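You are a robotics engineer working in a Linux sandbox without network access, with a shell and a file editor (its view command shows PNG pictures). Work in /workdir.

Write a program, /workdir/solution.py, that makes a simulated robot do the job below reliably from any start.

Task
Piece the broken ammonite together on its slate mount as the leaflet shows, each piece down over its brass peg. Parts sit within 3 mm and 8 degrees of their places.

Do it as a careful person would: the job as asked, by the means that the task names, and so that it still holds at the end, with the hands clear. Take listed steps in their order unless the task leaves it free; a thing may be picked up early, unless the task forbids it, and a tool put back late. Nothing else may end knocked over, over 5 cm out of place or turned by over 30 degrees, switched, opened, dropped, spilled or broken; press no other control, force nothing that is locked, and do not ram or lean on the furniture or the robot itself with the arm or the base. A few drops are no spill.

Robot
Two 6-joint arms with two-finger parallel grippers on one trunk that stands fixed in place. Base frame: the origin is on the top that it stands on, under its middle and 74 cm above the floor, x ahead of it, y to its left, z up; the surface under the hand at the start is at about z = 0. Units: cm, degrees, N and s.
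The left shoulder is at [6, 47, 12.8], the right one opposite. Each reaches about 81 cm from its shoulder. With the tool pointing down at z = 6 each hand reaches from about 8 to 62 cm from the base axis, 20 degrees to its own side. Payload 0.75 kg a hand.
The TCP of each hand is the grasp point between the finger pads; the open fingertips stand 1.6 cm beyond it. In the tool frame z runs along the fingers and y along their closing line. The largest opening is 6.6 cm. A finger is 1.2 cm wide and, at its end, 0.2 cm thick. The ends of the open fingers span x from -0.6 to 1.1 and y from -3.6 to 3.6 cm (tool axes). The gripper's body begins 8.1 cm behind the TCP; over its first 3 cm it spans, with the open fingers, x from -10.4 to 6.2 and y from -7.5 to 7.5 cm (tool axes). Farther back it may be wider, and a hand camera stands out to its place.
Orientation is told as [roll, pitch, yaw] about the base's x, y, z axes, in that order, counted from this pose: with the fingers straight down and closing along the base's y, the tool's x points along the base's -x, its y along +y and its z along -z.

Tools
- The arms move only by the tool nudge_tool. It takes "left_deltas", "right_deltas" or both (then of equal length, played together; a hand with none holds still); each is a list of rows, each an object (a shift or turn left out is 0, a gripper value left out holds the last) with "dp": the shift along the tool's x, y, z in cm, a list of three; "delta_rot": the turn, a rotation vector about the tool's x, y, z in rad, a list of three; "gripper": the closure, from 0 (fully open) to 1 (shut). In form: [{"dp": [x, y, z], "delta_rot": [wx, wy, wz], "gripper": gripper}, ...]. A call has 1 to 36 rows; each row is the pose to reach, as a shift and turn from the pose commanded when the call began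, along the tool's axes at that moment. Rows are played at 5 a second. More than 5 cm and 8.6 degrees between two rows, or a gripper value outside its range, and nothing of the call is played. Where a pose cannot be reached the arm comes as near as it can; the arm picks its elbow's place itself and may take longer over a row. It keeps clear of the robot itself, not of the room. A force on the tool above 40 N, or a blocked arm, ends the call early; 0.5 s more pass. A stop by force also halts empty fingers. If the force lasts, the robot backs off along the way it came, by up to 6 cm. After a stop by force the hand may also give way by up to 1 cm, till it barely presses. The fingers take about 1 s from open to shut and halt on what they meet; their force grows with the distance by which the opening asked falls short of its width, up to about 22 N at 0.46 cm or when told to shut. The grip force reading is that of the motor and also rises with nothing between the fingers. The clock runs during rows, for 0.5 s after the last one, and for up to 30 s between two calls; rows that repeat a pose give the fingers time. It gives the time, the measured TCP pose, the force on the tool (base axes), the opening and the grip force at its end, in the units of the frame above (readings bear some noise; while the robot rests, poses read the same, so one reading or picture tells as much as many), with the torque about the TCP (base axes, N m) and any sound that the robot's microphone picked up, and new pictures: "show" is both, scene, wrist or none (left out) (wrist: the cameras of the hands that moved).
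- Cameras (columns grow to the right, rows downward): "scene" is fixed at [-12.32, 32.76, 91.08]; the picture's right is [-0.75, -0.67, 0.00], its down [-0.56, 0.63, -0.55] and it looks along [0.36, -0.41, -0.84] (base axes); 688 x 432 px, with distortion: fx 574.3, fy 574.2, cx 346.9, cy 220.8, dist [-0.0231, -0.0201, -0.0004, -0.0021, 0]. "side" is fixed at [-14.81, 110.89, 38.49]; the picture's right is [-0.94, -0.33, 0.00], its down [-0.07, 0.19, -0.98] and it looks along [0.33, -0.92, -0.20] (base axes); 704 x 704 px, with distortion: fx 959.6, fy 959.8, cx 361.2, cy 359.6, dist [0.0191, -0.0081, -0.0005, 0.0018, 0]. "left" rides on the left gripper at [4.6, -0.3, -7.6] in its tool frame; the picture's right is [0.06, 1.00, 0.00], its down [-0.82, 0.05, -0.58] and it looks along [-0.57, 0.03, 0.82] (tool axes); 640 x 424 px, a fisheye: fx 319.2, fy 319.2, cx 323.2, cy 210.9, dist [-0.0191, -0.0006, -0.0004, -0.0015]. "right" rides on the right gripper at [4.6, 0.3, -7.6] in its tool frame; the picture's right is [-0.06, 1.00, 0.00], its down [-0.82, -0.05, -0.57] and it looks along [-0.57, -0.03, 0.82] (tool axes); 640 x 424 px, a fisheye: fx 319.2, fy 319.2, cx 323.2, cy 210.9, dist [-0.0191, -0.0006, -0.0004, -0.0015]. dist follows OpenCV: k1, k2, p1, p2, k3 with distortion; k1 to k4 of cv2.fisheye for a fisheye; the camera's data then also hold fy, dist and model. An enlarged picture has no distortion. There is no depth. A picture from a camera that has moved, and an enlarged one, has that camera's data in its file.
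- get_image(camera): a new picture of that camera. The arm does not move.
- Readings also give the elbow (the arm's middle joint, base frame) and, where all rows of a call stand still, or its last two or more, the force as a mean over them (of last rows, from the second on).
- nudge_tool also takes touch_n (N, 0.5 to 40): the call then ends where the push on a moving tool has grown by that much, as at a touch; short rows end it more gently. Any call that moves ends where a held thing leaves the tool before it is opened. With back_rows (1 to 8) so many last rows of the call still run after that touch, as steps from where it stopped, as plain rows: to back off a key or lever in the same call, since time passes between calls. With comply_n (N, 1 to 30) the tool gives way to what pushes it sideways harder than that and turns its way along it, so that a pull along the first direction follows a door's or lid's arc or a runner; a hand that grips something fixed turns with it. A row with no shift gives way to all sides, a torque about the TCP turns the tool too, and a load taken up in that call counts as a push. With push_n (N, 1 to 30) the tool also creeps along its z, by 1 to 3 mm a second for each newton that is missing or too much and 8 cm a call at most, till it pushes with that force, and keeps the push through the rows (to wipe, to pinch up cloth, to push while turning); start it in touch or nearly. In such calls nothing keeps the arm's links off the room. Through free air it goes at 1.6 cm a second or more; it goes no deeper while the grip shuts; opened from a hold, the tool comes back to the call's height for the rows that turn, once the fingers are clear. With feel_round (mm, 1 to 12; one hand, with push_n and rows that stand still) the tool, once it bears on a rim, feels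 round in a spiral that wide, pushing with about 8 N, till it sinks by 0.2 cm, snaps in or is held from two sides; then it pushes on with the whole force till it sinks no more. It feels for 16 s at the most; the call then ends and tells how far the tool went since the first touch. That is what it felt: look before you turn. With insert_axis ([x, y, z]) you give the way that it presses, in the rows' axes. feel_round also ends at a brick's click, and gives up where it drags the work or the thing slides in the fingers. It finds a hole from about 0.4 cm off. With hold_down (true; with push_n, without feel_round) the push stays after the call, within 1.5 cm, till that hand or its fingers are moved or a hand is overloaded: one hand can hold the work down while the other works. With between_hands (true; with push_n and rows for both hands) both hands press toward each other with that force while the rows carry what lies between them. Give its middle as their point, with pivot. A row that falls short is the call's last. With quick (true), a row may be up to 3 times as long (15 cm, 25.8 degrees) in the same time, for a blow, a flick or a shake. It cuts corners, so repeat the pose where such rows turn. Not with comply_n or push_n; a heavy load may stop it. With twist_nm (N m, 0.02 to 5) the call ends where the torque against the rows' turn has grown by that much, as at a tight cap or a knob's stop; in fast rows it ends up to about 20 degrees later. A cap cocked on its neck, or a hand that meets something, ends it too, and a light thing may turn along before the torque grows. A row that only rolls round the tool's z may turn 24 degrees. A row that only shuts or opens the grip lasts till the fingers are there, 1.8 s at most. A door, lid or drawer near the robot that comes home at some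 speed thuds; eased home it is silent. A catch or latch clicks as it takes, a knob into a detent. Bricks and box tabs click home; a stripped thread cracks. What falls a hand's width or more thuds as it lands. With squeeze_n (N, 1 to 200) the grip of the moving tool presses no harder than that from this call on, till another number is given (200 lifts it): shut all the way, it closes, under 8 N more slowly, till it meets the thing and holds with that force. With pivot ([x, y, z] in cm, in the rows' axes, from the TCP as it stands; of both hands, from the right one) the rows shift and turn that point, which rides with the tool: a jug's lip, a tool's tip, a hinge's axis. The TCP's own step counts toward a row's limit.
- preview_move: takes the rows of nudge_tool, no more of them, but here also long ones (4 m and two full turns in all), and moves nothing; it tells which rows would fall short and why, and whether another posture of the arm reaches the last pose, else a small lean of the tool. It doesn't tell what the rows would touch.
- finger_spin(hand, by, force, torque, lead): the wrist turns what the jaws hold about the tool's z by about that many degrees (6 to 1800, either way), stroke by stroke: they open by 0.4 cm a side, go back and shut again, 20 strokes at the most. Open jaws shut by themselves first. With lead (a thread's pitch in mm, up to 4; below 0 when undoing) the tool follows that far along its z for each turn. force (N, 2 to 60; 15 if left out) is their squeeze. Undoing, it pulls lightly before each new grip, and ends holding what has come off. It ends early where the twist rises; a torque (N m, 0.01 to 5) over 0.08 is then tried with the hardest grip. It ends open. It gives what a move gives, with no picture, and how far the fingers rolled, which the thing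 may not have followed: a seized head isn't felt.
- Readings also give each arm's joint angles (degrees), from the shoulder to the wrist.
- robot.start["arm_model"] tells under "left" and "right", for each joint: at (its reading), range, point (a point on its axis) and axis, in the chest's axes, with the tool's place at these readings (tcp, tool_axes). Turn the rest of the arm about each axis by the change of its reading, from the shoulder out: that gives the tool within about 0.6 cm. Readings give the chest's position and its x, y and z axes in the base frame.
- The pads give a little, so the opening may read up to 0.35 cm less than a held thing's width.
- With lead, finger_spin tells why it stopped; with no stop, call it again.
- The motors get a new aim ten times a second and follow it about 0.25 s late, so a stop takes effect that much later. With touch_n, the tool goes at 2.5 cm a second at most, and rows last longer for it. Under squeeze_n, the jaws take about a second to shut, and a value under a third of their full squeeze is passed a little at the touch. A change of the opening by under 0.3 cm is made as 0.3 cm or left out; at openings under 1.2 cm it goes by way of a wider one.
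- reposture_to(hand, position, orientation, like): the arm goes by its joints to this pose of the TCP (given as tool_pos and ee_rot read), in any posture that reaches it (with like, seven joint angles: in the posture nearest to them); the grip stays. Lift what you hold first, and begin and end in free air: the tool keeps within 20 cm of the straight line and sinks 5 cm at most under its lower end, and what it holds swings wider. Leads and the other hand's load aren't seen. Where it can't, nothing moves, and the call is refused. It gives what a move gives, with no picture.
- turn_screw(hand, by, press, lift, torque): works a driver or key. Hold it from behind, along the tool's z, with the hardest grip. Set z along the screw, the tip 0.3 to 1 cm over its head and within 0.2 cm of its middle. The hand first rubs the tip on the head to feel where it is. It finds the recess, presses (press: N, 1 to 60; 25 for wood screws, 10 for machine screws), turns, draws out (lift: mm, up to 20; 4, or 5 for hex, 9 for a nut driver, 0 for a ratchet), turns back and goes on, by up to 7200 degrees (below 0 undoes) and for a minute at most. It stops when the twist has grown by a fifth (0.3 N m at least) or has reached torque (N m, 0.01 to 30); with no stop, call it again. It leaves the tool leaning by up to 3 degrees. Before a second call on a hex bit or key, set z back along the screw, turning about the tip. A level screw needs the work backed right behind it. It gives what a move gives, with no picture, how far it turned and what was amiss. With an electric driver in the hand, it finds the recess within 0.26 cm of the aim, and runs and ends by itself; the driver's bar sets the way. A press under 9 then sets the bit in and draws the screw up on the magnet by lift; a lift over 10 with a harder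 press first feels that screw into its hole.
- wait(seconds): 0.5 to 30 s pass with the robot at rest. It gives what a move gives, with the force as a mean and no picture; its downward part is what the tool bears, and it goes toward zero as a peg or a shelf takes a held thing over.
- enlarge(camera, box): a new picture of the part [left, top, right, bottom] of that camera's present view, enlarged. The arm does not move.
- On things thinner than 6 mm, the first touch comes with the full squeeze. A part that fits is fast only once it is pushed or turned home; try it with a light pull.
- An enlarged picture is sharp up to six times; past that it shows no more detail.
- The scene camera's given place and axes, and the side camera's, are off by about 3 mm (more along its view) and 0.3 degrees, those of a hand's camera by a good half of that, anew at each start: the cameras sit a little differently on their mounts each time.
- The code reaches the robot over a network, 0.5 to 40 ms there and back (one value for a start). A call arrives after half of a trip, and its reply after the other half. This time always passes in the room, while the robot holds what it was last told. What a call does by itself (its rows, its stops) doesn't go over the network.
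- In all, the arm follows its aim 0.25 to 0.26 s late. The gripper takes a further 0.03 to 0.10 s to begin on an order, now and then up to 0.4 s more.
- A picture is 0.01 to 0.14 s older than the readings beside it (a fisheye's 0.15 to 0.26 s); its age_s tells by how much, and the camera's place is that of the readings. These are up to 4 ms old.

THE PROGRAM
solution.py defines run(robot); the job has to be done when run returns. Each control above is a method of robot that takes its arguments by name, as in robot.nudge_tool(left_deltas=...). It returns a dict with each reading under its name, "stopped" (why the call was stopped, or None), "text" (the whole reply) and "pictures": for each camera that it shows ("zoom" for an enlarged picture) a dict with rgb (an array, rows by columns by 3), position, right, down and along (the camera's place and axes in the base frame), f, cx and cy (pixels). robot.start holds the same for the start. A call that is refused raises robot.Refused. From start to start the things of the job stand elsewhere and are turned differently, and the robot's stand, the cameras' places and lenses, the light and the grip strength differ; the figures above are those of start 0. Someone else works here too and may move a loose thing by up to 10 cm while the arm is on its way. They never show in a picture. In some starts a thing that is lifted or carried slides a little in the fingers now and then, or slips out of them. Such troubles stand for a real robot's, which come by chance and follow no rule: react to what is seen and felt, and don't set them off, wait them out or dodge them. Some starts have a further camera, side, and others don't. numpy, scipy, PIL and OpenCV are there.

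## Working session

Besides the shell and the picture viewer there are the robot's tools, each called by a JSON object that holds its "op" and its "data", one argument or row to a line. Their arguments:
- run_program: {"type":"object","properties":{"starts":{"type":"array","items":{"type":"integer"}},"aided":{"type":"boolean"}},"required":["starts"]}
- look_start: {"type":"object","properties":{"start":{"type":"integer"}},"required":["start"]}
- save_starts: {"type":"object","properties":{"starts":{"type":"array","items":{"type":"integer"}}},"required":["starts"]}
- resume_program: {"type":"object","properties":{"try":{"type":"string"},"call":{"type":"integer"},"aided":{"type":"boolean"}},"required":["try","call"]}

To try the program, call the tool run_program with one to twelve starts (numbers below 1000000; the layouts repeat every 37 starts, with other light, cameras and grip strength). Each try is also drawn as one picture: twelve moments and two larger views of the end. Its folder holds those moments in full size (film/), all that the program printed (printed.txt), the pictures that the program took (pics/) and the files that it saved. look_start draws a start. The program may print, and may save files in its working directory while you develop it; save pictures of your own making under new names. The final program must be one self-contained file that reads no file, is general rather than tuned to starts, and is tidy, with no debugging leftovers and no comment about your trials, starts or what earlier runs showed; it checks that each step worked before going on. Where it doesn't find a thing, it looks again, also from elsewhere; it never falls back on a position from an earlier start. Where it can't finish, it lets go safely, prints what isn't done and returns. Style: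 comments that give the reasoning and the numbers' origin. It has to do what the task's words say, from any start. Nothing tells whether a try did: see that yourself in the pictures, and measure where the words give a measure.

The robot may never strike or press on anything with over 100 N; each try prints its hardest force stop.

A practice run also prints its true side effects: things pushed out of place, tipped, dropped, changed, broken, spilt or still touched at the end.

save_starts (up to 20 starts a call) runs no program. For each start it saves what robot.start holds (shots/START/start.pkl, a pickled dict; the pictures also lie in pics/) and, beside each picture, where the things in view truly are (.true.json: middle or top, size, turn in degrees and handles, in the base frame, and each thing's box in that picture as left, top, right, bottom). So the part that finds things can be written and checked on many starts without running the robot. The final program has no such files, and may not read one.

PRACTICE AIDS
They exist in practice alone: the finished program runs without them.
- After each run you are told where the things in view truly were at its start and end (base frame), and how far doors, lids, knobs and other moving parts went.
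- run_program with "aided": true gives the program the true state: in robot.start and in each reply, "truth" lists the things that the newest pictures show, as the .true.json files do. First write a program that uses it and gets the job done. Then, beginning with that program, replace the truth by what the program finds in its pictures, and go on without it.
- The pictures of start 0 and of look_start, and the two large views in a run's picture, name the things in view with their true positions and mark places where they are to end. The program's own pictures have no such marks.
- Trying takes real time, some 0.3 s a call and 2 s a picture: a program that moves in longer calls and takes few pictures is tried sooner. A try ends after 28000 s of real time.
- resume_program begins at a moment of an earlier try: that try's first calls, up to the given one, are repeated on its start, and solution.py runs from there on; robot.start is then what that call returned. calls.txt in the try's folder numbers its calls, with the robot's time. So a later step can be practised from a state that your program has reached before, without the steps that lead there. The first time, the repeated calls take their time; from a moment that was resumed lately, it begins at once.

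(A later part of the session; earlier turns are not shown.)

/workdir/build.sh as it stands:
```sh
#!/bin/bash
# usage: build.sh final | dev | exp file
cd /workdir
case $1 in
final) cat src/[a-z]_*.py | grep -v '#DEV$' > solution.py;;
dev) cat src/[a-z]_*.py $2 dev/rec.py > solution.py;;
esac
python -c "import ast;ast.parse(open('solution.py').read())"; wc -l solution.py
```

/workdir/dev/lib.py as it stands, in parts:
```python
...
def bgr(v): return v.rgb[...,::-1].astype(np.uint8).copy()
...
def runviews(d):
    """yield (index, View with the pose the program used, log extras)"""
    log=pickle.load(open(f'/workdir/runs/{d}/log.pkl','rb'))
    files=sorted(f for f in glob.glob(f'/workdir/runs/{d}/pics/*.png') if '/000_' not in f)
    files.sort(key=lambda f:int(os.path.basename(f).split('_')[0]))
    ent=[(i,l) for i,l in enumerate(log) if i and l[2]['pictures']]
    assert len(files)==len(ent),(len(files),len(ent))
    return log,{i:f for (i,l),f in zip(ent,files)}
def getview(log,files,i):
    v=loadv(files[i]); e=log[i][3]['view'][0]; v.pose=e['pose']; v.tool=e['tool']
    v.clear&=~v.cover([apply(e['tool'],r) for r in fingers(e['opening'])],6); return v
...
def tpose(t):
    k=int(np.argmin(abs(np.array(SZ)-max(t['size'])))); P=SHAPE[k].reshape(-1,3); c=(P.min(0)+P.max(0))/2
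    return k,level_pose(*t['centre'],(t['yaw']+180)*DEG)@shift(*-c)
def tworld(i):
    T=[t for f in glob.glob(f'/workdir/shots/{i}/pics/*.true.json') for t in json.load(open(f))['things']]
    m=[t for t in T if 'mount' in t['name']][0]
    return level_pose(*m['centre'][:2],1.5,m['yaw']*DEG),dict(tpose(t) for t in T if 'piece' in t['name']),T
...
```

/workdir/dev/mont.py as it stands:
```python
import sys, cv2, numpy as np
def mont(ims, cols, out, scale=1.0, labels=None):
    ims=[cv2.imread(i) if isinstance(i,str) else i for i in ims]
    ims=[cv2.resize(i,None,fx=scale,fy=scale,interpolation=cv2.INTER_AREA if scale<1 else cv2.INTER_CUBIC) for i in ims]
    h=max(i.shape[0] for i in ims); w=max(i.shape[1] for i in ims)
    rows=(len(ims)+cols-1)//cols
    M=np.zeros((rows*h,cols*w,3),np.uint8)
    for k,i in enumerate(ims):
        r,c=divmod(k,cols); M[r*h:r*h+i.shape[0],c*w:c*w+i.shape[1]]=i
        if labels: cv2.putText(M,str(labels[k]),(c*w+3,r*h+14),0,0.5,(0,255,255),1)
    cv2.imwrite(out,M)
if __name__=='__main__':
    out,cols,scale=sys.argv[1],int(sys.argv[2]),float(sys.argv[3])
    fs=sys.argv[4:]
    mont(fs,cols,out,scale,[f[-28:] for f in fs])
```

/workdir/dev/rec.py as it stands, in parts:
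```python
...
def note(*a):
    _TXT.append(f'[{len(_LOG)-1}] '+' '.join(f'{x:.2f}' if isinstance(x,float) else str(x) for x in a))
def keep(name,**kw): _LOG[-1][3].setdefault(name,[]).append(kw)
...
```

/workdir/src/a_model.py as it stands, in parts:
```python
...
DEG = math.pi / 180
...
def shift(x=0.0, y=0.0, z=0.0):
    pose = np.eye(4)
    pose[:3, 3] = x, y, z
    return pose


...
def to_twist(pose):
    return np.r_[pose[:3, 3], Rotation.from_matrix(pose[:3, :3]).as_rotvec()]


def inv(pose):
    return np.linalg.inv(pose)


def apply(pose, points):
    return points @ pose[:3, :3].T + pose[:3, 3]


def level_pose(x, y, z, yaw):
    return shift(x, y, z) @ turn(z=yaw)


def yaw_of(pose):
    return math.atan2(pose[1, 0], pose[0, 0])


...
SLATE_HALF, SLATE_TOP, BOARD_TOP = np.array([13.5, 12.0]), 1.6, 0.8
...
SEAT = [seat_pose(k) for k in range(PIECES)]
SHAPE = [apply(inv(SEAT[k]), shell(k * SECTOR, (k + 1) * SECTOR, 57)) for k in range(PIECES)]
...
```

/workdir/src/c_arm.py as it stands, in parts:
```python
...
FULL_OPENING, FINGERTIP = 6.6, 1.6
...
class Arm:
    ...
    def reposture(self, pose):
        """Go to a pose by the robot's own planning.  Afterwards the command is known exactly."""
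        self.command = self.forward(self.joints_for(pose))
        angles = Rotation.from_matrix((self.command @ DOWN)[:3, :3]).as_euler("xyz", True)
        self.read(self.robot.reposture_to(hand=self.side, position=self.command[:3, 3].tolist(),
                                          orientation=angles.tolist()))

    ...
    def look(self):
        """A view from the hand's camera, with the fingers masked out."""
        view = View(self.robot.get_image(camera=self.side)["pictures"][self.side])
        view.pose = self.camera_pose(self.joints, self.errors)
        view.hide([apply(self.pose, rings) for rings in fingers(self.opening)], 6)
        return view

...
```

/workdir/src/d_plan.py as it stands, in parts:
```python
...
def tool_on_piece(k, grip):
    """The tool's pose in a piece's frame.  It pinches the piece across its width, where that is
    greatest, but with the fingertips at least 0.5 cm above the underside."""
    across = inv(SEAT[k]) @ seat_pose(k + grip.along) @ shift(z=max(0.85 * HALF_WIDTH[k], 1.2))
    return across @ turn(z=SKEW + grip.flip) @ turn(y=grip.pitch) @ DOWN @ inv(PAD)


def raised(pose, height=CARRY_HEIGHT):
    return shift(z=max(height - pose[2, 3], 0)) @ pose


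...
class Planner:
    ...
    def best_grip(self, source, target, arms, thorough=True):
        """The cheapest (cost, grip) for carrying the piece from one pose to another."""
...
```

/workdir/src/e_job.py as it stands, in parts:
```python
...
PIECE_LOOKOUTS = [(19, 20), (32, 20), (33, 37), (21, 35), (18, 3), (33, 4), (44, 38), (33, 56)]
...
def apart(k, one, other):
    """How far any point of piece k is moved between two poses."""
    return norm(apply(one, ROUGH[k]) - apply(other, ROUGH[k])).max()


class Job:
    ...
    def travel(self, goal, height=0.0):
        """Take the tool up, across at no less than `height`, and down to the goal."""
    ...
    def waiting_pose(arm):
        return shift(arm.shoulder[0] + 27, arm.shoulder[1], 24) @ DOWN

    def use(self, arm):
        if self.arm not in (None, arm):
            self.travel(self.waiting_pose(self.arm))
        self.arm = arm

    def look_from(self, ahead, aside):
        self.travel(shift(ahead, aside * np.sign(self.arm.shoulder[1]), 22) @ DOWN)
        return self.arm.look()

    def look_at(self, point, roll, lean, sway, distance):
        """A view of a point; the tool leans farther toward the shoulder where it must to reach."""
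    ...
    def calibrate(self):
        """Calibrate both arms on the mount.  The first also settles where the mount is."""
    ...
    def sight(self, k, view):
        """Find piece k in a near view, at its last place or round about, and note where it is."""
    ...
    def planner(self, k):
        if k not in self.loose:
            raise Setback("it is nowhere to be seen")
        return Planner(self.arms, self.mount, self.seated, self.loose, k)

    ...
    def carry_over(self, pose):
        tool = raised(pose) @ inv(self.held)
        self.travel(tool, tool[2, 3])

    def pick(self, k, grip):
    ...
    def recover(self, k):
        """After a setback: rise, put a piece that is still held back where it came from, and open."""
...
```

```bash
cd /workdir && cat > dev/exp2.py <<'E'

_SZ=[4.5,5.0,5.6,6.2,6.9,7.6,8.5,9.4,10.4]
def _tpose(t):
    k=int(np.argmin(abs(np.array(_SZ)-max(t['size'])))); P=SHAPE[k].reshape(-1,3); c=(P.min(0)+P.max(0))/2
    return k,level_pose(*t['centre'],(t['yaw']+180)*DEG)@shift(*-c)
def _truth():
    out={}
    for l in _LOG:
        for t in l[2].get('truth') or []:
            if 'piece' in t['name']: k,p=_tpose(t); out[k]=(p,t)
    return out
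def run(robot):
    J=Job(robot)
    rng=np.random.default_rng(int(robot.start['pictures']['left']['rgb'].sum())%100000)
    for arm in J.arms: arm.reposture(J.waiting_pose(arm))
    J.calibrate()
    for arm in J.arms[::-1]:
        J.use(arm)
        for lo in PIECE_LOOKOUTS[:4]: J.look_from(*lo); keep('survey')
    for k in [int(x) for x in rng.choice([0,1,3,6,7],3,replace=False)]+[int(x) for x in rng.choice([2,4,5,8],2,replace=False)]:
        try:
            T=_truth(); J.loose={j:p for j,(p,t) in T.items()}
            if T[k][1]['tilt']>3: continue
            src=J.loose[k]; seat=J.mount@SEAT[k]; f=rng.uniform(.3,1.1)
            xy=src[:2,3]+f*(seat[:2,3]-src[:2,3])+rng.normal(0,1,2)
            tgt=level_pose(*xy,SLATE_TOP,yaw_of(src)+rng.uniform(-1,1))
            cost,grip=J.planner(k).best_grip(src,raised(tgt),J.arms)
            if grip is None: continue
            J.use(grip.arm)
            J.travel(src@shift(z=9)@tool_on_piece(k,grip)@shift(0,4)); v=J.arm.look(); keep('near',k=k)
            if not J.sight(k,v) or apart(k,J.loose[k],src)>3.5: note('not sighted'); continue
            J.pick(k,grip); J.carry_over(tgt)
            J.arm.grip(FULL_OPENING); J.held=None
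            for roll in sorted((-110,0,110),key=lambda r:r*np.sign(-J.arm.joints[5])):
                J.look_at(tgt[:3,3],roll,10,0,17); keep('drop',k=k,at=tgt)
            t=_truth()[k][1]; print('drop',k,'off',np.round(np.array(t['centre'][:2])-xy,1),'tilt',t['tilt'],t['foot_top_z'])
        except Setback as e:
            print('setback',k,e); J.held=None; J.recover(k)
E
./build.sh dev dev/exp2.py; cd dev; python - <<'E'
from lib import *
names=collections.Counter()
for i in range(37):
    for n in set((t['name']) for t in tworld(i)[2] if 'piece' not in t['name']): names[n]+=1
print(names)
E
```

```text
1225 solution.py
Counter({'slate mount': 37, 'fossil board': 37, 'ammonite leaflet': 36, 'duster': 3})
```

{"op": "run_program", "data": {
  "starts": [100,101,102,103,104,105,106,107,108,109,110,111],
  "aided": true
}}

```text
start 100: the program ran to its end; ended at 291 s after 131 calls; force stops 0; side effects: none; picture: runs/009_start100/film.png
truly, at the start (base frame, cm): slate mount middle [32.5, -6.0, 1.8], turned -90.0 degrees; ammonite piece middle [35.9, -38.8, 2.8], turned 84.0 degrees; ammonite piece middle [38.8, 26.2, 2.7], turned 133.0 degrees; ammonite piece middle [26.1, 17.4, 2.5], turned -110.0 degrees; ammonite piece middle [14.6, -27.9, 1.6], turned -135.0 degrees; ammonite piece middle [40.4, -24.8, 2.2], turned 40.0 degrees; ammonite piece middle [43.3, 11.6, 2.1], turned 173.0 degrees; ammonite piece middle [25.8, -39.7, 2.0], turned -30.0 degrees; ammonite piece middle [26.7, 27.7, 1.9], turned 160.0 degrees; ammonite piece middle [35.4, 12.4, 1.8], turned -109.0 degrees; fossil board middle [33.5, 21.5, 0.4], turned -90.0 degrees; ammonite leaflet middle [59.3, -6.9, 13.3], turned -89.0 degrees; fossil board middle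 [33.5, -33.5, 0.4], turned -90.0 degrees
truly, at the end (base frame, cm): slate mount middle [32.5, -6.0, 1.8], turned -90.0 degrees; ammonite piece middle [35.9, -38.8, 2.8], turned 84.0 degrees; ammonite piece middle [34.9, 17.1, 2.7], turned 168.0 degrees; ammonite piece middle [29.8, 6.8, 3.3], turned -145.0 degrees; ammonite piece middle [28.0, -10.5, 3.5], turned 136.0 degrees; ammonite piece middle [48.2, -11.5, 1.4], turned 98.0 degrees; ammonite piece middle [43.3, 11.6, 2.1], turned 173.0 degrees; ammonite piece middle [25.8, -39.7, 2.0], turned -30.0 degrees; ammonite piece middle [25.9, -5.2, 2.6], turned 125.0 degrees; ammonite piece middle [37.2, 8.6, 1.2], turned -178.0 degrees; ammonite leaflet middle [59.4, -6.9, 13.3], turned -89.0 degrees; fossil board middle [33.5, 21.5, 0.4], turned -90.0 degrees; fossil board middle [33.5, -33.5, 0.4], turned -90.0 degrees
drop 1 off [-3.3 -3. ] tilt 178 [1.4, 3.8]
drop 6 off [0.2 2.2] tilt 0 [1.6, 5.0]
drop 7 off [1.9 1.6] tilt 0 [0.8, 4.5]
drop 5 off [-0.3 -1.2] tilt 96 [0.9, 6.1]
drop 4 off [ 8.6 -8. ] tilt 0 [0.0, 2.8]
calls 132 pics 51 cpu 7

start 101: the program ran to its end; ended at 290 s after 131 calls; force stops 0; side effects: none; picture: runs/009_start101/film.png
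truly, at the start (base frame, cm): slate mount middle [30.8, -6.1, 1.8], turned -87.0 degrees; ammonite piece middle [42.6, -36.5, 2.8], turned -169.0 degrees; ammonite piece middle [40.1, 23.8, 2.7], turned 174.0 degrees; ammonite piece middle [26.1, 17.4, 2.5], turned -110.0 degrees; ammonite piece middle [25.7, -29.5, 2.4], turned 140.0 degrees; ammonite piece middle [39.3, -27.5, 2.2], turned -157.0 degrees; ammonite piece middle [42.3, 16.3, 2.1], turned 80.0 degrees; ammonite piece middle [15.5, -26.4, 1.2], turned 47.0 degrees; ammonite piece middle [26.7, 27.7, 1.9], turned 160.0 degrees; ammonite piece middle [34.5, 16.6, 1.8], turned -75.0 degrees; fossil board middle [33.5, 21.5, 0.4], turned -90.0 degrees; ammonite leaflet middle [61.2, -5.8, 13.3], turned -93.0 degrees; fossil board middle [34.6, -33.7, 0.4], turned -87.0 degrees
truly, at the end (base frame, cm): slate mount middle [30.8, -6.1, 1.8], turned -87.0 degrees; ammonite piece middle [42.6, -36.5, 2.8], turned -169.0 degrees; ammonite piece middle [31.9, 10.9, 3.1], turned 141.0 degrees; ammonite piece middle [26.1, 17.4, 2.5], turned -110.0 degrees; ammonite piece middle [37.1, 4.4, 3.0], turned 127.0 degrees; ammonite piece middle [39.3, -27.5, 2.2], turned -157.0 degrees; ammonite piece middle [40.5, 8.9, 2.7], turned 116.0 degrees; ammonite piece middle [32.6, -10.9, 3.1], turned 41.0 degrees; ammonite piece middle [26.7, 27.7, 1.9], turned 160.0 degrees; ammonite piece middle [26.1, -6.0, 2.6], turned -73.0 degrees; fossil board middle [34.6, -33.7, 0.4], turned -87.0 degrees; ammonite leaflet middle [61.2, -5.8, 13.3], turned -93.0 degrees; fossil board middle [33.5, 21.5, 0.4], turned -90.0 degrees
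drop 3 off [ 0.7 -0.1] tilt 15 [0.7, 4.9]
drop 7 off [1.1 1.2] tilt 6 [0.6, 5.5]
drop 0 off [-0.8 -0.5] tilt 0 [1.6, 3.7]
drop 5 off [2.7 4.9] tilt 178 [1.3, 4.7]
drop 2 off [ 0.2 -1.7] tilt 35 [1.1, 5.2]
calls 132 pics 51 cpu 7

start 102: the program ran to its end; ended at 257 s after 118 calls; force stops 0; side effects: none; picture: runs/009_start102/film.png
truly, at the start (base frame, cm): slate mount middle [26.3, -5.3, 1.8], turned -89.0 degrees; ammonite piece middle [41.0, -39.6, 2.8], turned -110.0 degrees; ammonite piece middle [38.5, 27.4, 2.7], turned 15.0 degrees; ammonite piece middle [26.1, 17.7, 2.5], turned -105.0 degrees; ammonite piece middle [22.2, -26.7, 2.4], turned -98.0 degrees; ammonite piece middle [38.2, -25.4, 2.2], turned -89.0 degrees; ammonite piece middle [40.9, 19.9, 2.1], turned -159.0 degrees; ammonite piece middle [25.9, -35.4, 2.0], turned 168.0 degrees; ammonite piece middle [27.3, 28.4, 1.9], turned 157.0 degrees; ammonite piece middle [34.4, 17.6, 1.8], turned -70.0 degrees; fossil board middle [33.1, 22.5, 0.4], turned -85.0 degrees; ammonite leaflet middle [61.0, -5.3, 13.3], turned -85.0 degrees; fossil board middle [33.5, -33.5, 0.4], turned -90.0 degrees
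truly, at the end (base frame, cm): slate mount middle [26.3, -5.3, 1.8], turned -89.0 degrees; ammonite piece middle [24.8, -17.7, 3.6], turned -150.0 degrees; ammonite piece middle [38.5, 27.4, 2.7], turned 15.0 degrees; ammonite piece middle [26.8, 13.3, 2.5], turned -156.0 degrees; ammonite piece middle [22.2, -26.7, 2.4], turned -98.0 degrees; ammonite piece middle [38.2, -25.4, 2.2], turned -89.0 degrees; ammonite piece middle [41.5, 13.4, 2.0], turned 90.0 degrees; ammonite piece middle [25.9, -35.4, 2.0], turned 168.0 degrees; ammonite piece middle [27.3, 28.4, 1.9], turned 157.0 degrees; ammonite piece middle [29.1, 3.8, 2.6], turned -143.0 degrees; fossil board middle [33.5, -33.5, 0.4], turned -90.0 degrees; fossil board middle [33.1, 22.5, 0.4], turned -85.0 degrees; duster middle [29.7, -59.6, 2.3], its own corners [[35.3, -58.7, 0.1], [30.1, -68.4, 0.8], [25.6, -68.2, 0.1], [31.3, -48.8, 0.9]], 19% lying open
drop 3 off [4.7 5.6] tilt 178 [0.6, 3.4]
drop 0 off [ 2.  -0.7] tilt 0 [1.6, 3.7]
drop 6 off [0.8 0.4] tilt 0 [0.8, 4.2]
drop 8 off [-0.   1.1] tilt 0 [1.6, 5.7]
calls 119 pics 47 cpu 7

start 103: the program ran to its end; ended at 297 s after 132 calls; force stops 0; side effects: none; picture: runs/009_start103/film.png
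truly, at the start (base frame, cm): slate mount middle [32.6, -5.9, 1.8], turned -96.0 degrees; ammonite piece middle [40.8, -40.0, 2.8], turned 12.0 degrees; ammonite piece middle [42.1, 28.2, 2.7], turned 9.0 degrees; ammonite piece middle [26.1, 17.4, 2.5], turned -110.0 degrees; ammonite piece middle [14.5, -25.9, 1.6], turned 89.0 degrees; ammonite piece middle [42.0, -30.1, 2.2], turned -163.0 degrees; ammonite piece middle [43.2, 12.7, 2.1], turned -14.0 degrees; ammonite piece middle [24.2, -25.4, 2.0], turned 121.0 degrees; ammonite piece middle [26.3, 28.5, 1.9], turned -170.0 degrees; ammonite piece middle [33.0, 25.4, 1.8], turned -14.0 degrees; fossil board middle [33.5, 21.5, 0.4], turned -90.0 degrees; ammonite leaflet middle [60.6, -9.9, 13.3], turned -90.0 degrees; fossil board middle [33.5, -33.5, 0.4], turned -90.0 degrees
truly, at the end (base frame, cm): slate mount middle [32.6, -5.9, 1.8], turned -96.0 degrees; ammonite piece middle [40.8, -40.0, 2.8], turned 12.0 degrees; ammonite piece middle [42.2, 28.2, 2.7], turned 9.0 degrees; ammonite piece middle [27.9, 11.8, 2.8], turned -56.0 degrees; ammonite piece middle [39.2, -4.9, 3.3], turned 76.0 degrees; ammonite piece middle [47.8, -6.4, 1.5], turned -106.0 degrees; ammonite piece middle [42.3, 2.5, 2.8], turned -19.0 degrees; ammonite piece middle [24.2, -25.4, 2.0], turned 121.0 degrees; ammonite piece middle [26.3, 28.5, 1.9], turned -170.0 degrees; ammonite piece middle [23.9, -5.7, 2.8], turned -93.0 degrees; ammonite leaflet middle [60.6, -9.9, 13.3], turned -90.0 degrees; fossil board middle [33.5, 21.5, 0.4], turned -90.0 degrees; fossil board middle [33.5, -33.5, 0.4], turned -90.0 degrees
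drop 3 off [2.3 5.9] tilt 178 [1.4, 4.2]
drop 0 off [-5.5 -3.2] tilt 97 [1.2, 4.5]
drop 6 off [0.6 0.5] tilt 13 [0.6, 5.1]
drop 5 off [ 4.2 -2.8] tilt 149 [0.9, 5.8]
drop 4 off [ 6.2 -2.5] tilt 96 [-0.8, 3.9]
calls 133 pics 51 cpu 7

start 104: the program ran to its end; ended at 264 s after 125 calls; force stops 0; side effects: none; picture: runs/009_start104/film.png
truly, at the start (base frame, cm): slate mount middle [34.5, -4.9, 1.8], turned -91.0 degrees; ammonite piece middle [37.2, -34.9, 2.8], turned 115.0 degrees; ammonite piece middle [40.5, 28.4, 2.7], turned -98.0 degrees; ammonite piece middle [26.2, 16.9, 2.5], turned -144.0 degrees; ammonite piece middle [16.0, -24.2, 1.6], turned 115.0 degrees; ammonite piece middle [41.8, -23.2, 2.2], turned 177.0 degrees; ammonite piece middle [42.2, 18.1, 2.1], turned 83.0 degrees; ammonite piece middle [25.6, -31.5, 2.0], turned -60.0 degrees; ammonite piece middle [26.0, 28.7, 1.9], turned 163.0 degrees; ammonite piece middle [35.1, 16.1, 1.8], turned 164.0 degrees; fossil board middle [33.1, 22.9, 0.4], turned -87.0 degrees; fossil board middle [33.0, -33.2, 0.4], turned -92.0 degrees; ammonite leaflet middle [60.9, 0.1, 13.3], turned -90.0 degrees
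truly, at the end (base frame, cm): slate mount middle [34.5, -4.9, 1.8], turned -91.0 degrees; ammonite piece middle [37.2, -34.9, 2.8], turned 115.0 degrees; ammonite piece middle [40.5, 28.4, 2.7], turned -98.0 degrees; ammonite piece middle [26.2, 16.9, 2.5], turned -144.0 degrees; ammonite piece middle [35.5, -14.0, 3.5], turned 61.0 degrees; ammonite piece middle [48.4, -2.3, 2.5], turned -143.0 degrees; ammonite piece middle [39.1, -4.2, 4.4], turned 76.0 degrees; ammonite piece middle [25.6, -31.5, 2.0], turned -60.0 degrees; ammonite piece middle [29.7, 9.9, 1.3], turned 180.0 degrees; ammonite piece middle [41.8, 15.9, 1.8], turned 161.0 degrees; fossil board middle [33.0, -33.2, 0.4], turned -92.0 degrees; fossil board middle [33.1, 22.9, 0.4], turned -87.0 degrees; ammonite leaflet middle [60.9, 0.1, 13.3], turned -90.0 degrees
drop 1 off [-1.8 -2. ] tilt 97 [-0.5, 3.1]
drop 3 off [-0.9 -0.6] tilt 15 [2.4, 6.3]
setback 0 it is not in the fingers
drop 4 off [3.2 3.5] tilt 90 [-1.4, 6.4]
drop 5 off [ 6.3 -4.8] tilt 97 [0.9, 6.1]
calls 126 pics 48 cpu 7

start 105: the program ran to its end; ended at 258 s after 118 calls; force stops 0; side effects: none; picture: runs/009_start105/film.png
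truly, at the start (base frame, cm): slate mount middle [33.7, -6.6, 1.8], turned -89.0 degrees; ammonite piece middle [40.4, -41.1, 2.8], turned -68.0 degrees; ammonite piece middle [45.3, 27.4, 2.7], turned 41.0 degrees; ammonite piece middle [26.4, 14.2, 2.5], turned 30.0 degrees; ammonite piece middle [25.0, -26.5, 2.4], turned 42.0 degrees; ammonite piece middle [45.6, -27.6, 2.2], turned 112.0 degrees; ammonite piece middle [27.5, 24.1, 2.1], turned 98.0 degrees; ammonite piece middle [25.8, -39.7, 2.0], turned -30.0 degrees; ammonite piece middle [35.8, 26.8, 1.9], turned 93.0 degrees; ammonite piece middle [34.5, 17.6, 1.8], turned -76.0 degrees; fossil board middle [33.7, 22.6, 0.4], turned -91.0 degrees; ammonite leaflet middle [61.4, -8.5, 13.3], turned -93.0 degrees; fossil board middle [33.5, -33.5, 0.4], turned -90.0 degrees
truly, at the end (base frame, cm): slate mount middle [33.7, -6.6, 1.8], turned -89.0 degrees; ammonite piece middle [40.4, -41.1, 2.8], turned -68.0 degrees; ammonite piece middle [45.3, 27.4, 2.7], turned 41.0 degrees; ammonite piece middle [29.2, 9.2, 1.7], turned 1.0 degrees; ammonite piece middle [25.0, -26.5, 2.4], turned 42.0 degrees; ammonite piece middle [37.3, -23.4, 2.1], turned 125.0 degrees; ammonite piece middle [27.5, 24.1, 2.1], turned 98.0 degrees; ammonite piece middle [25.8, -39.7, 2.0], turned -30.0 degrees; ammonite piece middle [26.0, 1.9, 2.6], turned 24.0 degrees; ammonite piece middle [35.1, 2.1, 2.6], turned 120.0 degrees; fossil board middle [33.5, -33.5, 0.4], turned -90.0 degrees; ammonite leaflet middle [61.4, -8.5, 13.3], turned -93.0 degrees; fossil board middle [33.7, 22.6, 0.4], turned -91.0 degrees; duster middle [29.7, -59.6, 2.3], its own corners [[35.3, -58.7, 0.1], [30.1, -68.4, 0.8], [25.6, -68.2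, 0.1], [31.3, -48.8, 0.9]], 19% lying open
drop 1 off [-7.5  1.4] tilt 178 [1.4, 3.8]
drop 6 off [-0.7 -1.6] tilt 0 [0.0, 3.4]
drop 0 off [ 1.3 -6. ] tilt 173 [1.3, 3.9]
drop 4 off [-7.2 -6.1] tilt 174 [0.4, 3.8]
calls 119 pics 47 cpu 7

start 106: the program ran to its end; ended at 238 s after 111 calls; force stops 0; side effects: none; picture: runs/009_start106/film.png
truly, at the start (base frame, cm): slate mount middle [31.6, -6.2, 1.8], turned -91.0 degrees; ammonite piece middle [40.4, -39.3, 2.8], turned 165.0 degrees; ammonite piece middle [44.2, 27.9, 2.7], turned 172.0 degrees; ammonite piece middle [28.6, 21.2, 2.5], turned -82.0 degrees; ammonite piece middle [18.2, -26.5, 2.0], turned -177.0 degrees; ammonite piece middle [34.7, -25.6, 2.2], turned 12.0 degrees; ammonite piece middle [40.2, 12.7, 2.1], turned -175.0 degrees; ammonite piece middle [25.4, -38.5, 2.0], turned -28.0 degrees; ammonite piece middle [40.6, 18.6, 1.9], turned 164.0 degrees; ammonite piece middle [31.6, 11.7, 1.8], turned -31.0 degrees; fossil board middle [32.3, 21.8, 0.4], turned -97.0 degrees; ammonite leaflet middle [60.5, -10.0, 13.3], turned -86.0 degrees; fossil board middle [33.5, -33.5, 0.4], turned -90.0 degrees
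truly, at the end (base frame, cm): slate mount middle [31.6, -6.2, 1.8], turned -91.0 degrees; ammonite piece middle [24.9, -7.0, 3.6], turned 145.0 degrees; ammonite piece middle [32.0, 10.2, 3.1], turned 116.0 degrees; ammonite piece middle [28.6, 21.2, 2.5], turned -82.0 degrees; ammonite piece middle [18.2, -26.5, 2.0], turned -177.0 degrees; ammonite piece middle [34.7, -25.6, 2.2], turned 12.0 degrees; ammonite piece middle [40.2, 12.7, 2.1], turned -175.0 degrees; ammonite piece middle [25.4, -38.5, 2.0], turned -28.0 degrees; ammonite piece middle [38.2, 8.8, 1.5], turned 175.0 degrees; ammonite piece middle [32.8, 16.3, 1.8], turned -30.0 degrees; fossil board middle [33.5, -33.5, 0.4], turned -90.0 degrees; ammonite leaflet middle [60.5, -10.0, 13.3], turned -86.0 degrees; duster middle [29.7, -59.6, 2.3], its own corners [[35.3, -58.7, 0.1], [30.0, -68.4, 0.8], [25.6, -68.2, 0.1], [31.3, -48.8, 0.9]], 19% lying open; fossil board middle [32.3, 21.8, 0.4], turned -97.0 degrees
setback 0 it is not in the fingers
drop 1 off [ 0.7 -0.5] tilt 31 [-0.4, 3.3]
drop 7 off [1.3 0.4] tilt 7 [0.6, 5.6]
drop 8 off [0.3 1.2] tilt 0 [1.6, 5.7]
calls 112 pics 44 cpu 6

start 107: the program ran to its end; ended at 301 s after 131 calls; force stops 0; side effects: none; picture: runs/009_start107/film.png
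truly, at the start (base frame, cm): slate mount middle [32.5, 4.0, 1.8], turned -90.0 degrees; ammonite piece middle [41.0, -29.8, 2.8], turned -95.0 degrees; ammonite piece middle [39.4, 38.9, 2.7], turned 152.0 degrees; ammonite piece middle [26.1, 27.4, 2.5], turned -110.0 degrees; ammonite piece middle [19.1, -17.7, 1.9], turned -89.0 degrees; ammonite piece middle [43.9, -16.3, 2.2], turned -100.0 degrees; ammonite piece middle [44.7, 26.0, 2.1], turned 15.0 degrees; ammonite piece middle [26.0, -24.6, 2.0], turned 84.0 degrees; ammonite piece middle [26.7, 37.7, 1.9], turned 160.0 degrees; ammonite piece middle [33.9, 22.2, 1.8], turned 128.0 degrees; duster middle [29.7, -49.6, 2.3], its own corners [[35.3, -48.7, 0.1], [30.0, -58.4, 0.8], [25.6, -58.2, 0.1], [31.3, -38.8, 0.9]], 19% lying open; fossil board middle [33.5, 31.5, 0.4], turned -90.0 degrees; fossil board middle [33.6, -24.7, 0.4], turned -90.0 degrees; ammonite leaflet middle [61.1, 7.3, 13.3], turned -92.0 degrees
truly, at the end (base frame, cm): slate mount middle [32.5, 4.0, 1.8], turned -90.0 degrees; ammonite piece middle [41.0, -29.8, 2.8], turned -95.0 degrees; ammonite piece middle [26.5, 13.1, 3.5], turned 96.0 degrees; ammonite piece middle [32.0, 20.5, 2.9], turned -45.0 degrees; ammonite piece middle [19.2, -17.7, 2.0], turned -89.0 degrees; ammonite piece middle [40.9, 9.2, 3.4], turned -105.0 degrees; ammonite piece middle [39.5, 3.2, 3.6], turned -3.0 degrees; ammonite piece middle [30.4, -15.3, 2.0], turned 50.0 degrees; ammonite piece middle [26.7, 37.7, 1.9], turned 160.0 degrees; ammonite piece middle [35.0, 23.1, 1.8], turned 150.0 degrees; fossil board middle [33.6, -24.7, 0.4], turned -90.0 degrees; fossil board middle [33.5, 31.5, 0.4], turned -90.0 degrees; duster middle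 [29.7, -49.6, 2.3], its own corners [[35.3, -48.7, 0.1], [30.0, -58.4, 0.8], [25.6, -58.2, 0.1], [31.3, -38.8, 0.9]], 19% lying open; ammonite leaflet middle [61.1, 7.3, 13.3], turned -92.0 degrees
drop 3 off [ 0.4 -0.3] tilt 17 [1.3, 5.8]
drop 6 off [2.5 4.4] tilt 97 [0.1, 5.8]
drop 7 off [-0.  -0.5] tilt 0 [1.6, 5.3]
drop 4 off [3.7 1.9] tilt 97 [1.2, 5.7]
drop 2 off [ 1.3 -0.5] tilt 0 [0.8, 3.2]
calls 132 pics 51 cpu 7

start 108: the program ran to its end; ended at 285 s after 132 calls; force stops 0; side effects: none; picture: runs/009_start108/film.png
truly, at the start (base frame, cm): slate mount middle [28.4, -5.6, 1.8], turned -91.0 degrees; ammonite piece middle [36.1, -40.0, 2.8], turned 17.0 degrees; ammonite piece middle [39.3, 26.0, 2.7], turned 10.0 degrees; ammonite piece middle [26.1, 17.4, 2.5], turned -110.0 degrees; ammonite piece middle [13.8, -27.1, 1.6], turned -132.0 degrees; ammonite piece middle [37.2, -29.5, 2.2], turned 165.0 degrees; ammonite piece middle [42.9, 15.7, 2.1], turned -106.0 degrees; ammonite piece middle [25.8, -39.7, 2.0], turned -30.0 degrees; ammonite piece middle [26.7, 27.7, 1.9], turned 160.0 degrees; ammonite piece middle [34.5, 16.6, 1.8], turned -75.0 degrees; fossil board middle [33.5, 21.5, 0.4], turned -90.0 degrees; fossil board middle [33.5, -33.5, 0.4], turned -90.0 degrees; ammonite leaflet middle [59.6, 5.8, 13.3], turned -90.0 degrees
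truly, at the end (base frame, cm): slate mount middle [28.4, -5.6, 1.8], turned -91.0 degrees; ammonite piece middle [36.1, -40.0, 2.8], turned 17.0 degrees; ammonite piece middle [19.2, -4.4, 3.5], turned -12.0 degrees; ammonite piece middle [24.6, 5.4, 3.3], turned -147.0 degrees; ammonite piece middle [25.1, -21.3, 1.9], turned -178.0 degrees; ammonite piece middle [37.2, -29.5, 2.2], turned 165.0 degrees; ammonite piece middle [40.6, 8.9, 1.6], turned 171.0 degrees; ammonite piece middle [29.1, -16.0, 2.8], turned -53.0 degrees; ammonite piece middle [26.7, 27.7, 1.9], turned 160.0 degrees; ammonite piece middle [34.5, 16.6, 1.8], turned -75.0 degrees; fossil board middle [33.5, -33.5, 0.4], turned -90.0 degrees; fossil board middle [33.5, 21.5, 0.4], turned -90.0 degrees; duster middle [29.7, -59.6, 2.3], its own corners [[35.3, -58.7, 0.1], [30.1, -68.4, 0.8], [25.6, -68.2, 0.1], [31.3, -48.8, 0.9]], 19% lying open
drop 6 off [0.6 0.6] tilt 0 [1.6, 5.0]
drop 3 off [ 1.2 -1.4] tilt 105 [-0.7, 3.9]
drop 7 off [ 0.2 -1.6] tilt 0 [1.6, 5.3]
drop 2 off [0.7 0. ] tilt 0 [1.6, 4.0]
drop 5 off [ 4.7 -1.2] tilt 135 [-1.0, 4.8]
calls 133 pics 51 cpu 7

start 109: the program ran to its end; ended at 262 s after 115 calls; force stops 0; side effects: none; picture: runs/009_start109/film.png
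truly, at the start (base frame, cm): slate mount middle [33.1, 8.5, 1.8], turned -94.0 degrees; ammonite piece middle [36.9, -24.7, 2.8], turned -30.0 degrees; ammonite piece middle [45.8, 38.1, 2.7], turned 100.0 degrees; ammonite piece middle [27.1, 35.4, 2.5], turned -156.0 degrees; ammonite piece middle [26.3, -14.3, 2.4], turned 70.0 degrees; ammonite piece middle [43.8, -15.8, 2.2], turned 170.0 degrees; ammonite piece middle [43.2, 28.2, 2.1], turned -45.0 degrees; ammonite piece middle [25.7, -24.7, 2.0], turned -30.0 degrees; ammonite piece middle [28.9, 43.7, 1.9], turned -43.0 degrees; ammonite piece middle [36.3, 28.1, 1.8], turned -63.0 degrees; duster middle [29.7, -44.6, 2.3], its own corners [[35.3, -43.7, 0.1], [30.0, -53.4, 0.8], [25.6, -53.2, 0.1], [31.3, -33.8, 0.9]], 19% lying open; fossil board middle [33.5, 36.5, 0.4], turned -90.0 degrees; fossil board middle [33.5, -18.5, 0.4], turned -90.0 degrees
truly, at the end (base frame, cm): slate mount middle [33.1, 8.5, 1.8], turned -94.0 degrees; ammonite piece middle [36.9, -24.7, 2.8], turned -30.0 degrees; ammonite piece middle [45.8, 38.1, 2.7], turned 100.0 degrees; ammonite piece middle [27.1, 35.4, 2.5], turned -156.0 degrees; ammonite piece middle [33.2, 5.4, 4.1], turned 59.0 degrees; ammonite piece middle [43.8, -15.8, 2.2], turned 170.0 degrees; ammonite piece middle [37.7, 2.0, 2.9], turned 19.0 degrees; ammonite piece middle [25.7, -24.7, 2.0], turned -30.0 degrees; ammonite piece middle [29.1, 12.1, 2.9], turned -87.0 degrees; ammonite piece middle [26.9, 10.6, 2.6], turned -106.0 degrees; fossil board middle [33.5, 36.5, 0.4], turned -90.0 degrees; fossil board middle [33.5, -18.5, 0.4], turned -90.0 degrees; ammonite leaflet middle [61.8, 8.4, 13.3], turned -93.0 degrees
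drop 0 off [-4.7 -1.2] tilt 173 [1.3, 3.9]
drop 3 off [-2.1 -2.4] tilt 0 [1.6, 4.2]
drop 1 off [-2.6 -0.1] tilt 21 [1.3, 4.6]
drop 5 off [-1.7 -1.5] tilt 17 [1.4, 6.8]
calls 116 pics 46 cpu 6

start 110: the program ran to its end; ended at 258 s after 114 calls; force stops 0; side effects: none; picture: runs/009_start110/film.png
truly, at the start (base frame, cm): slate mount middle [30.0, -5.7, 1.8], turned -89.0 degrees; ammonite piece middle [46.6, -40.7, 2.8], turned -7.0 degrees; ammonite piece middle [38.4, 25.2, 2.7], turned -172.0 degrees; ammonite piece middle [26.4, 15.1, 2.5], turned 5.0 degrees; ammonite piece middle [14.1, -23.3, 1.6], turned -177.0 degrees; ammonite piece middle [33.4, -26.8, 2.2], turned -54.0 degrees; ammonite piece middle [43.6, 17.0, 2.1], turned 170.0 degrees; ammonite piece middle [24.6, -26.3, 2.0], turned -73.0 degrees; ammonite piece middle [29.1, 22.8, 1.9], turned 118.0 degrees; ammonite piece middle [34.2, 14.5, 1.8], turned 115.0 degrees; fossil board middle [33.4, 21.5, 0.4], turned -91.0 degrees; ammonite leaflet middle [58.6, -3.5, 13.3], turned -90.0 degrees; fossil board middle [33.7, -35.2, 0.4], turned -88.0 degrees
truly, at the end (base frame, cm): slate mount middle [30.0, -5.7, 1.8], turned -89.0 degrees; ammonite piece middle [38.7, -32.0, 2.8], turned 15.0 degrees; ammonite piece middle [22.1, 0.5, 3.8], turned -125.0 degrees; ammonite piece middle [26.4, 15.1, 2.5], turned 5.0 degrees; ammonite piece middle [14.1, -23.3, 1.6], turned -177.0 degrees; ammonite piece middle [33.4, -26.8, 2.2], turned -54.0 degrees; ammonite piece middle [43.6, 17.0, 2.1], turned 170.0 degrees; ammonite piece middle [33.4, -14.7, 2.7], turned -146.0 degrees; ammonite piece middle [31.0, 2.9, 2.7], turned -69.0 degrees; ammonite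 piece middle [34.2, 14.5, 1.8], turned 115.0 degrees; fossil board middle [33.7, -35.2, 0.4], turned -88.0 degrees; duster middle [29.7, -59.6, 2.3], its own corners [[35.3, -58.7, 0.1], [30.0, -68.4, 0.8], [25.6, -68.2, 0.1], [31.3, -48.8, 0.9]], 19% lying open; fossil board middle [33.4, 21.5, 0.4], turned -91.0 degrees; ammonite leaflet middle [58.6, -3.5, 13.3], turned -90.0 degrees
drop 7 off [-0.8  2. ] tilt 18 [1.1, 6.5]
drop 1 off [2.8 2.9] tilt 0 [1.6, 3.8]
drop 2 off [ 3.4 -3.8] tilt 178 [1.4, 4.0]
drop 8 off [-0.1 -1.7] tilt 0 [0.8, 4.9]
calls 115 pics 46 cpu 6

start 111: the program ran to its end; ended at 289 s after 131 calls; force stops 0; side effects: none; picture: runs/009_start111/film.png
truly, at the start (base frame, cm): slate mount middle [32.5, -6.0, 1.8], turned -90.0 degrees; ammonite piece middle [43.2, -37.7, 2.8], turned -158.0 degrees; ammonite piece middle [39.3, 26.0, 2.7], turned 10.0 degrees; ammonite piece middle [26.1, 17.4, 2.5], turned -110.0 degrees; ammonite piece middle [24.3, -26.7, 2.4], turned 166.0 degrees; ammonite piece middle [36.5, -28.0, 2.2], turned -146.0 degrees; ammonite piece middle [42.8, 18.2, 2.1], turned 39.0 degrees; ammonite piece middle [25.8, -39.7, 2.0], turned -30.0 degrees; ammonite piece middle [29.1, 27.4, 1.9], turned 46.0 degrees; ammonite piece middle [34.7, 11.3, 1.8], turned -33.0 degrees; fossil board middle [33.5, 21.5, 0.4], turned -90.0 degrees; ammonite leaflet middle [61.5, -7.1, 13.3], turned -91.0 degrees; fossil board middle [33.5, -33.5, 0.4], turned -90.0 degrees
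truly, at the end (base frame, cm): slate mount middle [32.5, -6.0, 1.8], turned -90.0 degrees; ammonite piece middle [43.2, -37.7, 2.8], turned -158.0 degrees; ammonite piece middle [29.0, 6.2, 3.5], turned 37.0 degrees; ammonite piece middle [30.5, 1.8, 3.9], turned -157.0 degrees; ammonite piece middle [24.3, -26.7, 2.4], turned 166.0 degrees; ammonite piece middle [36.6, -12.8, 3.0], turned -152.0 degrees; ammonite piece middle [42.8, 18.2, 2.1], turned 39.0 degrees; ammonite piece middle [30.6, -26.6, 2.0], turned -34.0 degrees; ammonite piece middle [29.1, 27.4, 1.9], turned 46.0 degrees; ammonite piece middle [30.0, 3.5, 5.5], turned -83.0 degrees; fossil board middle [33.5, -33.5, 0.4], turned -90.0 degrees; ammonite leaflet middle [61.5, -7.1, 13.3], turned -91.0 degrees; fossil board middle [33.5, 21.5, 0.4], turned -90.0 degrees
drop 7 off [-1.3 -0.6] tilt 0 [1.6, 5.3]
drop 6 off [-0.3 -0.3] tilt 43 [0.9, 7.0]
drop 0 off [-2.8 -0. ] tilt 48 [2.9, 8.1]
drop 2 off [-1.1 -0.6] tilt 0 [0.8, 3.2]
drop 4 off [-1.1  0.1] tilt 0 [1.6, 4.4]
calls 132 pics 51 cpu 7
```

```bash
cd /workdir
cd dev && cat >> lib.py <<'E'
def tagged(log,tag): return [(i,l[3][tag][0]) for i,l in enumerate(log) if tag in l[3]]
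def truth_at(log,i):
    out={}
    for l in log[:i+1]:
        for t in l[2].get('truth') or []:
            if 'piece' in t['name']: k,p=tpose(t); out[k]=(p,t)
            if 'mount' in t['name']: out['mount']=level_pose(*t['centre'][:2],SLATE_TOP,t['yaw']*DEG)
    return out
def runmount(d):
    import re
    l=[x for x in open(f'/workdir/runs/{d}/notes.txt') if 'calibrated' in x][-1]
    m=re.search(r'\[\s*(-?[\d.]+)\s+(-?[\d.]+)\s*\] (-?[\d.]+)',l); return level_pose(float(m[1]),float(m[2]),SLATE_TOP,float(m[3])*DEG)
def fakejob(d):
    J=Job.__new__(Job); J.mount=runmount(d); J.seated=set(); J.loose={}; return J
def centre(k,pose):
    P=SHAPE[k].reshape(-1,3); return apply(pose,(P.min(0)+P.max(0))/2)
E
cat > t15.py <<'E'
from lib import *
# pixel statistics: shell interior vs surroundings
rows=[]
for d in sorted(os.path.basename(x) for x in glob.glob('../runs/009*')):
    log,files=runviews(d); J=fakejob(d); print(d,[x[:32] for x in open(f'../runs/{d}/notes.txt') if 'calibrated' in x], to_twist(inv(truth_at(log,40)['mount'])@J.mount)[[0,1,5]]/[1,1,DEG])
ims=[];lab=[]
for d in sorted(os.path.basename(x) for x in glob.glob('../runs/009*')):
    log,files=runviews(d); S=tagged(log,'survey')
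    for i,_ in (S[1],S[5]):
        v=getview(log,files,i); w=cv2.applyColorMap(((v.warm*v.clear+1)*127).astype(np.uint8),cv2.COLORMAP_TURBO); ims.append(np.vstack([bgr(v)[:260],w[:260]])); lab.append(d[-3:]+' '+str(i))
mont(ims,6,'v/a.png',.48,lab)
E
python t15.py
```

```text
009_start100 ['[16] calibrated left 7 2.22 [31.', '[31] calibrated right 7 1.79 [31'] [-0.25 -0.77  0.54]
009_start101 ['[16] calibrated left 7 1.61 [30.', '[32] calibrated right 7 0.94 [30'] [-0.09  0.14  0.19]
009_start102 ['[16] calibrated left 7 2.00 [25.', '[32] calibrated right 7 2.07 [25'] [ 0.09 -0.79  0.05]
009_start103 ['[16] calibrated left 7 2.23 [31.', '[32] calibrated right 7 2.06 [31'] [ 0.41 -0.89 -0.27]
009_start104 ['[16] calibrated left 7 2.66 [35.', '[32] calibrated right 7 1.70 [35'] [-0.33  1.    0.99]
009_start105 ['[16] calibrated left 7 2.13 [35.', '[32] calibrated right 7 2.19 [35'] [-1.28  1.51  1.69]
009_start106 ['[16] calibrated left 7 2.24 [31.', '[32] calibrated right 7 1.14 [31'] [-0.23 -0.03  0.6 ]
009_start107 ['[16] calibrated left 7 1.71 [31.', '[31] calibrated right 7 3.91 [31'] [ 0.32 -0.92 -0.2 ]
009_start108 ['[16] calibrated left 7 2.34 [27.', '[32] calibrated right 7 1.76 [27'] [ 0.22 -0.93 -0.78]
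009_start109 ['[16] calibrated left 7 1.98 [33.', '[31] calibrated right 7 2.11 [33'] [-0.14  0.73  0.6 ]
009_start110 ['[16] calibrated left 7 2.05 [29.', '[31] calibrated right 7 1.22 [29'] [-0.   -0.09  0.28]
009_start111 ['[16] calibrated left 7 2.20 [33.', '[32] calibrated right 7 1.88 [33'] [-0.22  0.75  0.47]
```

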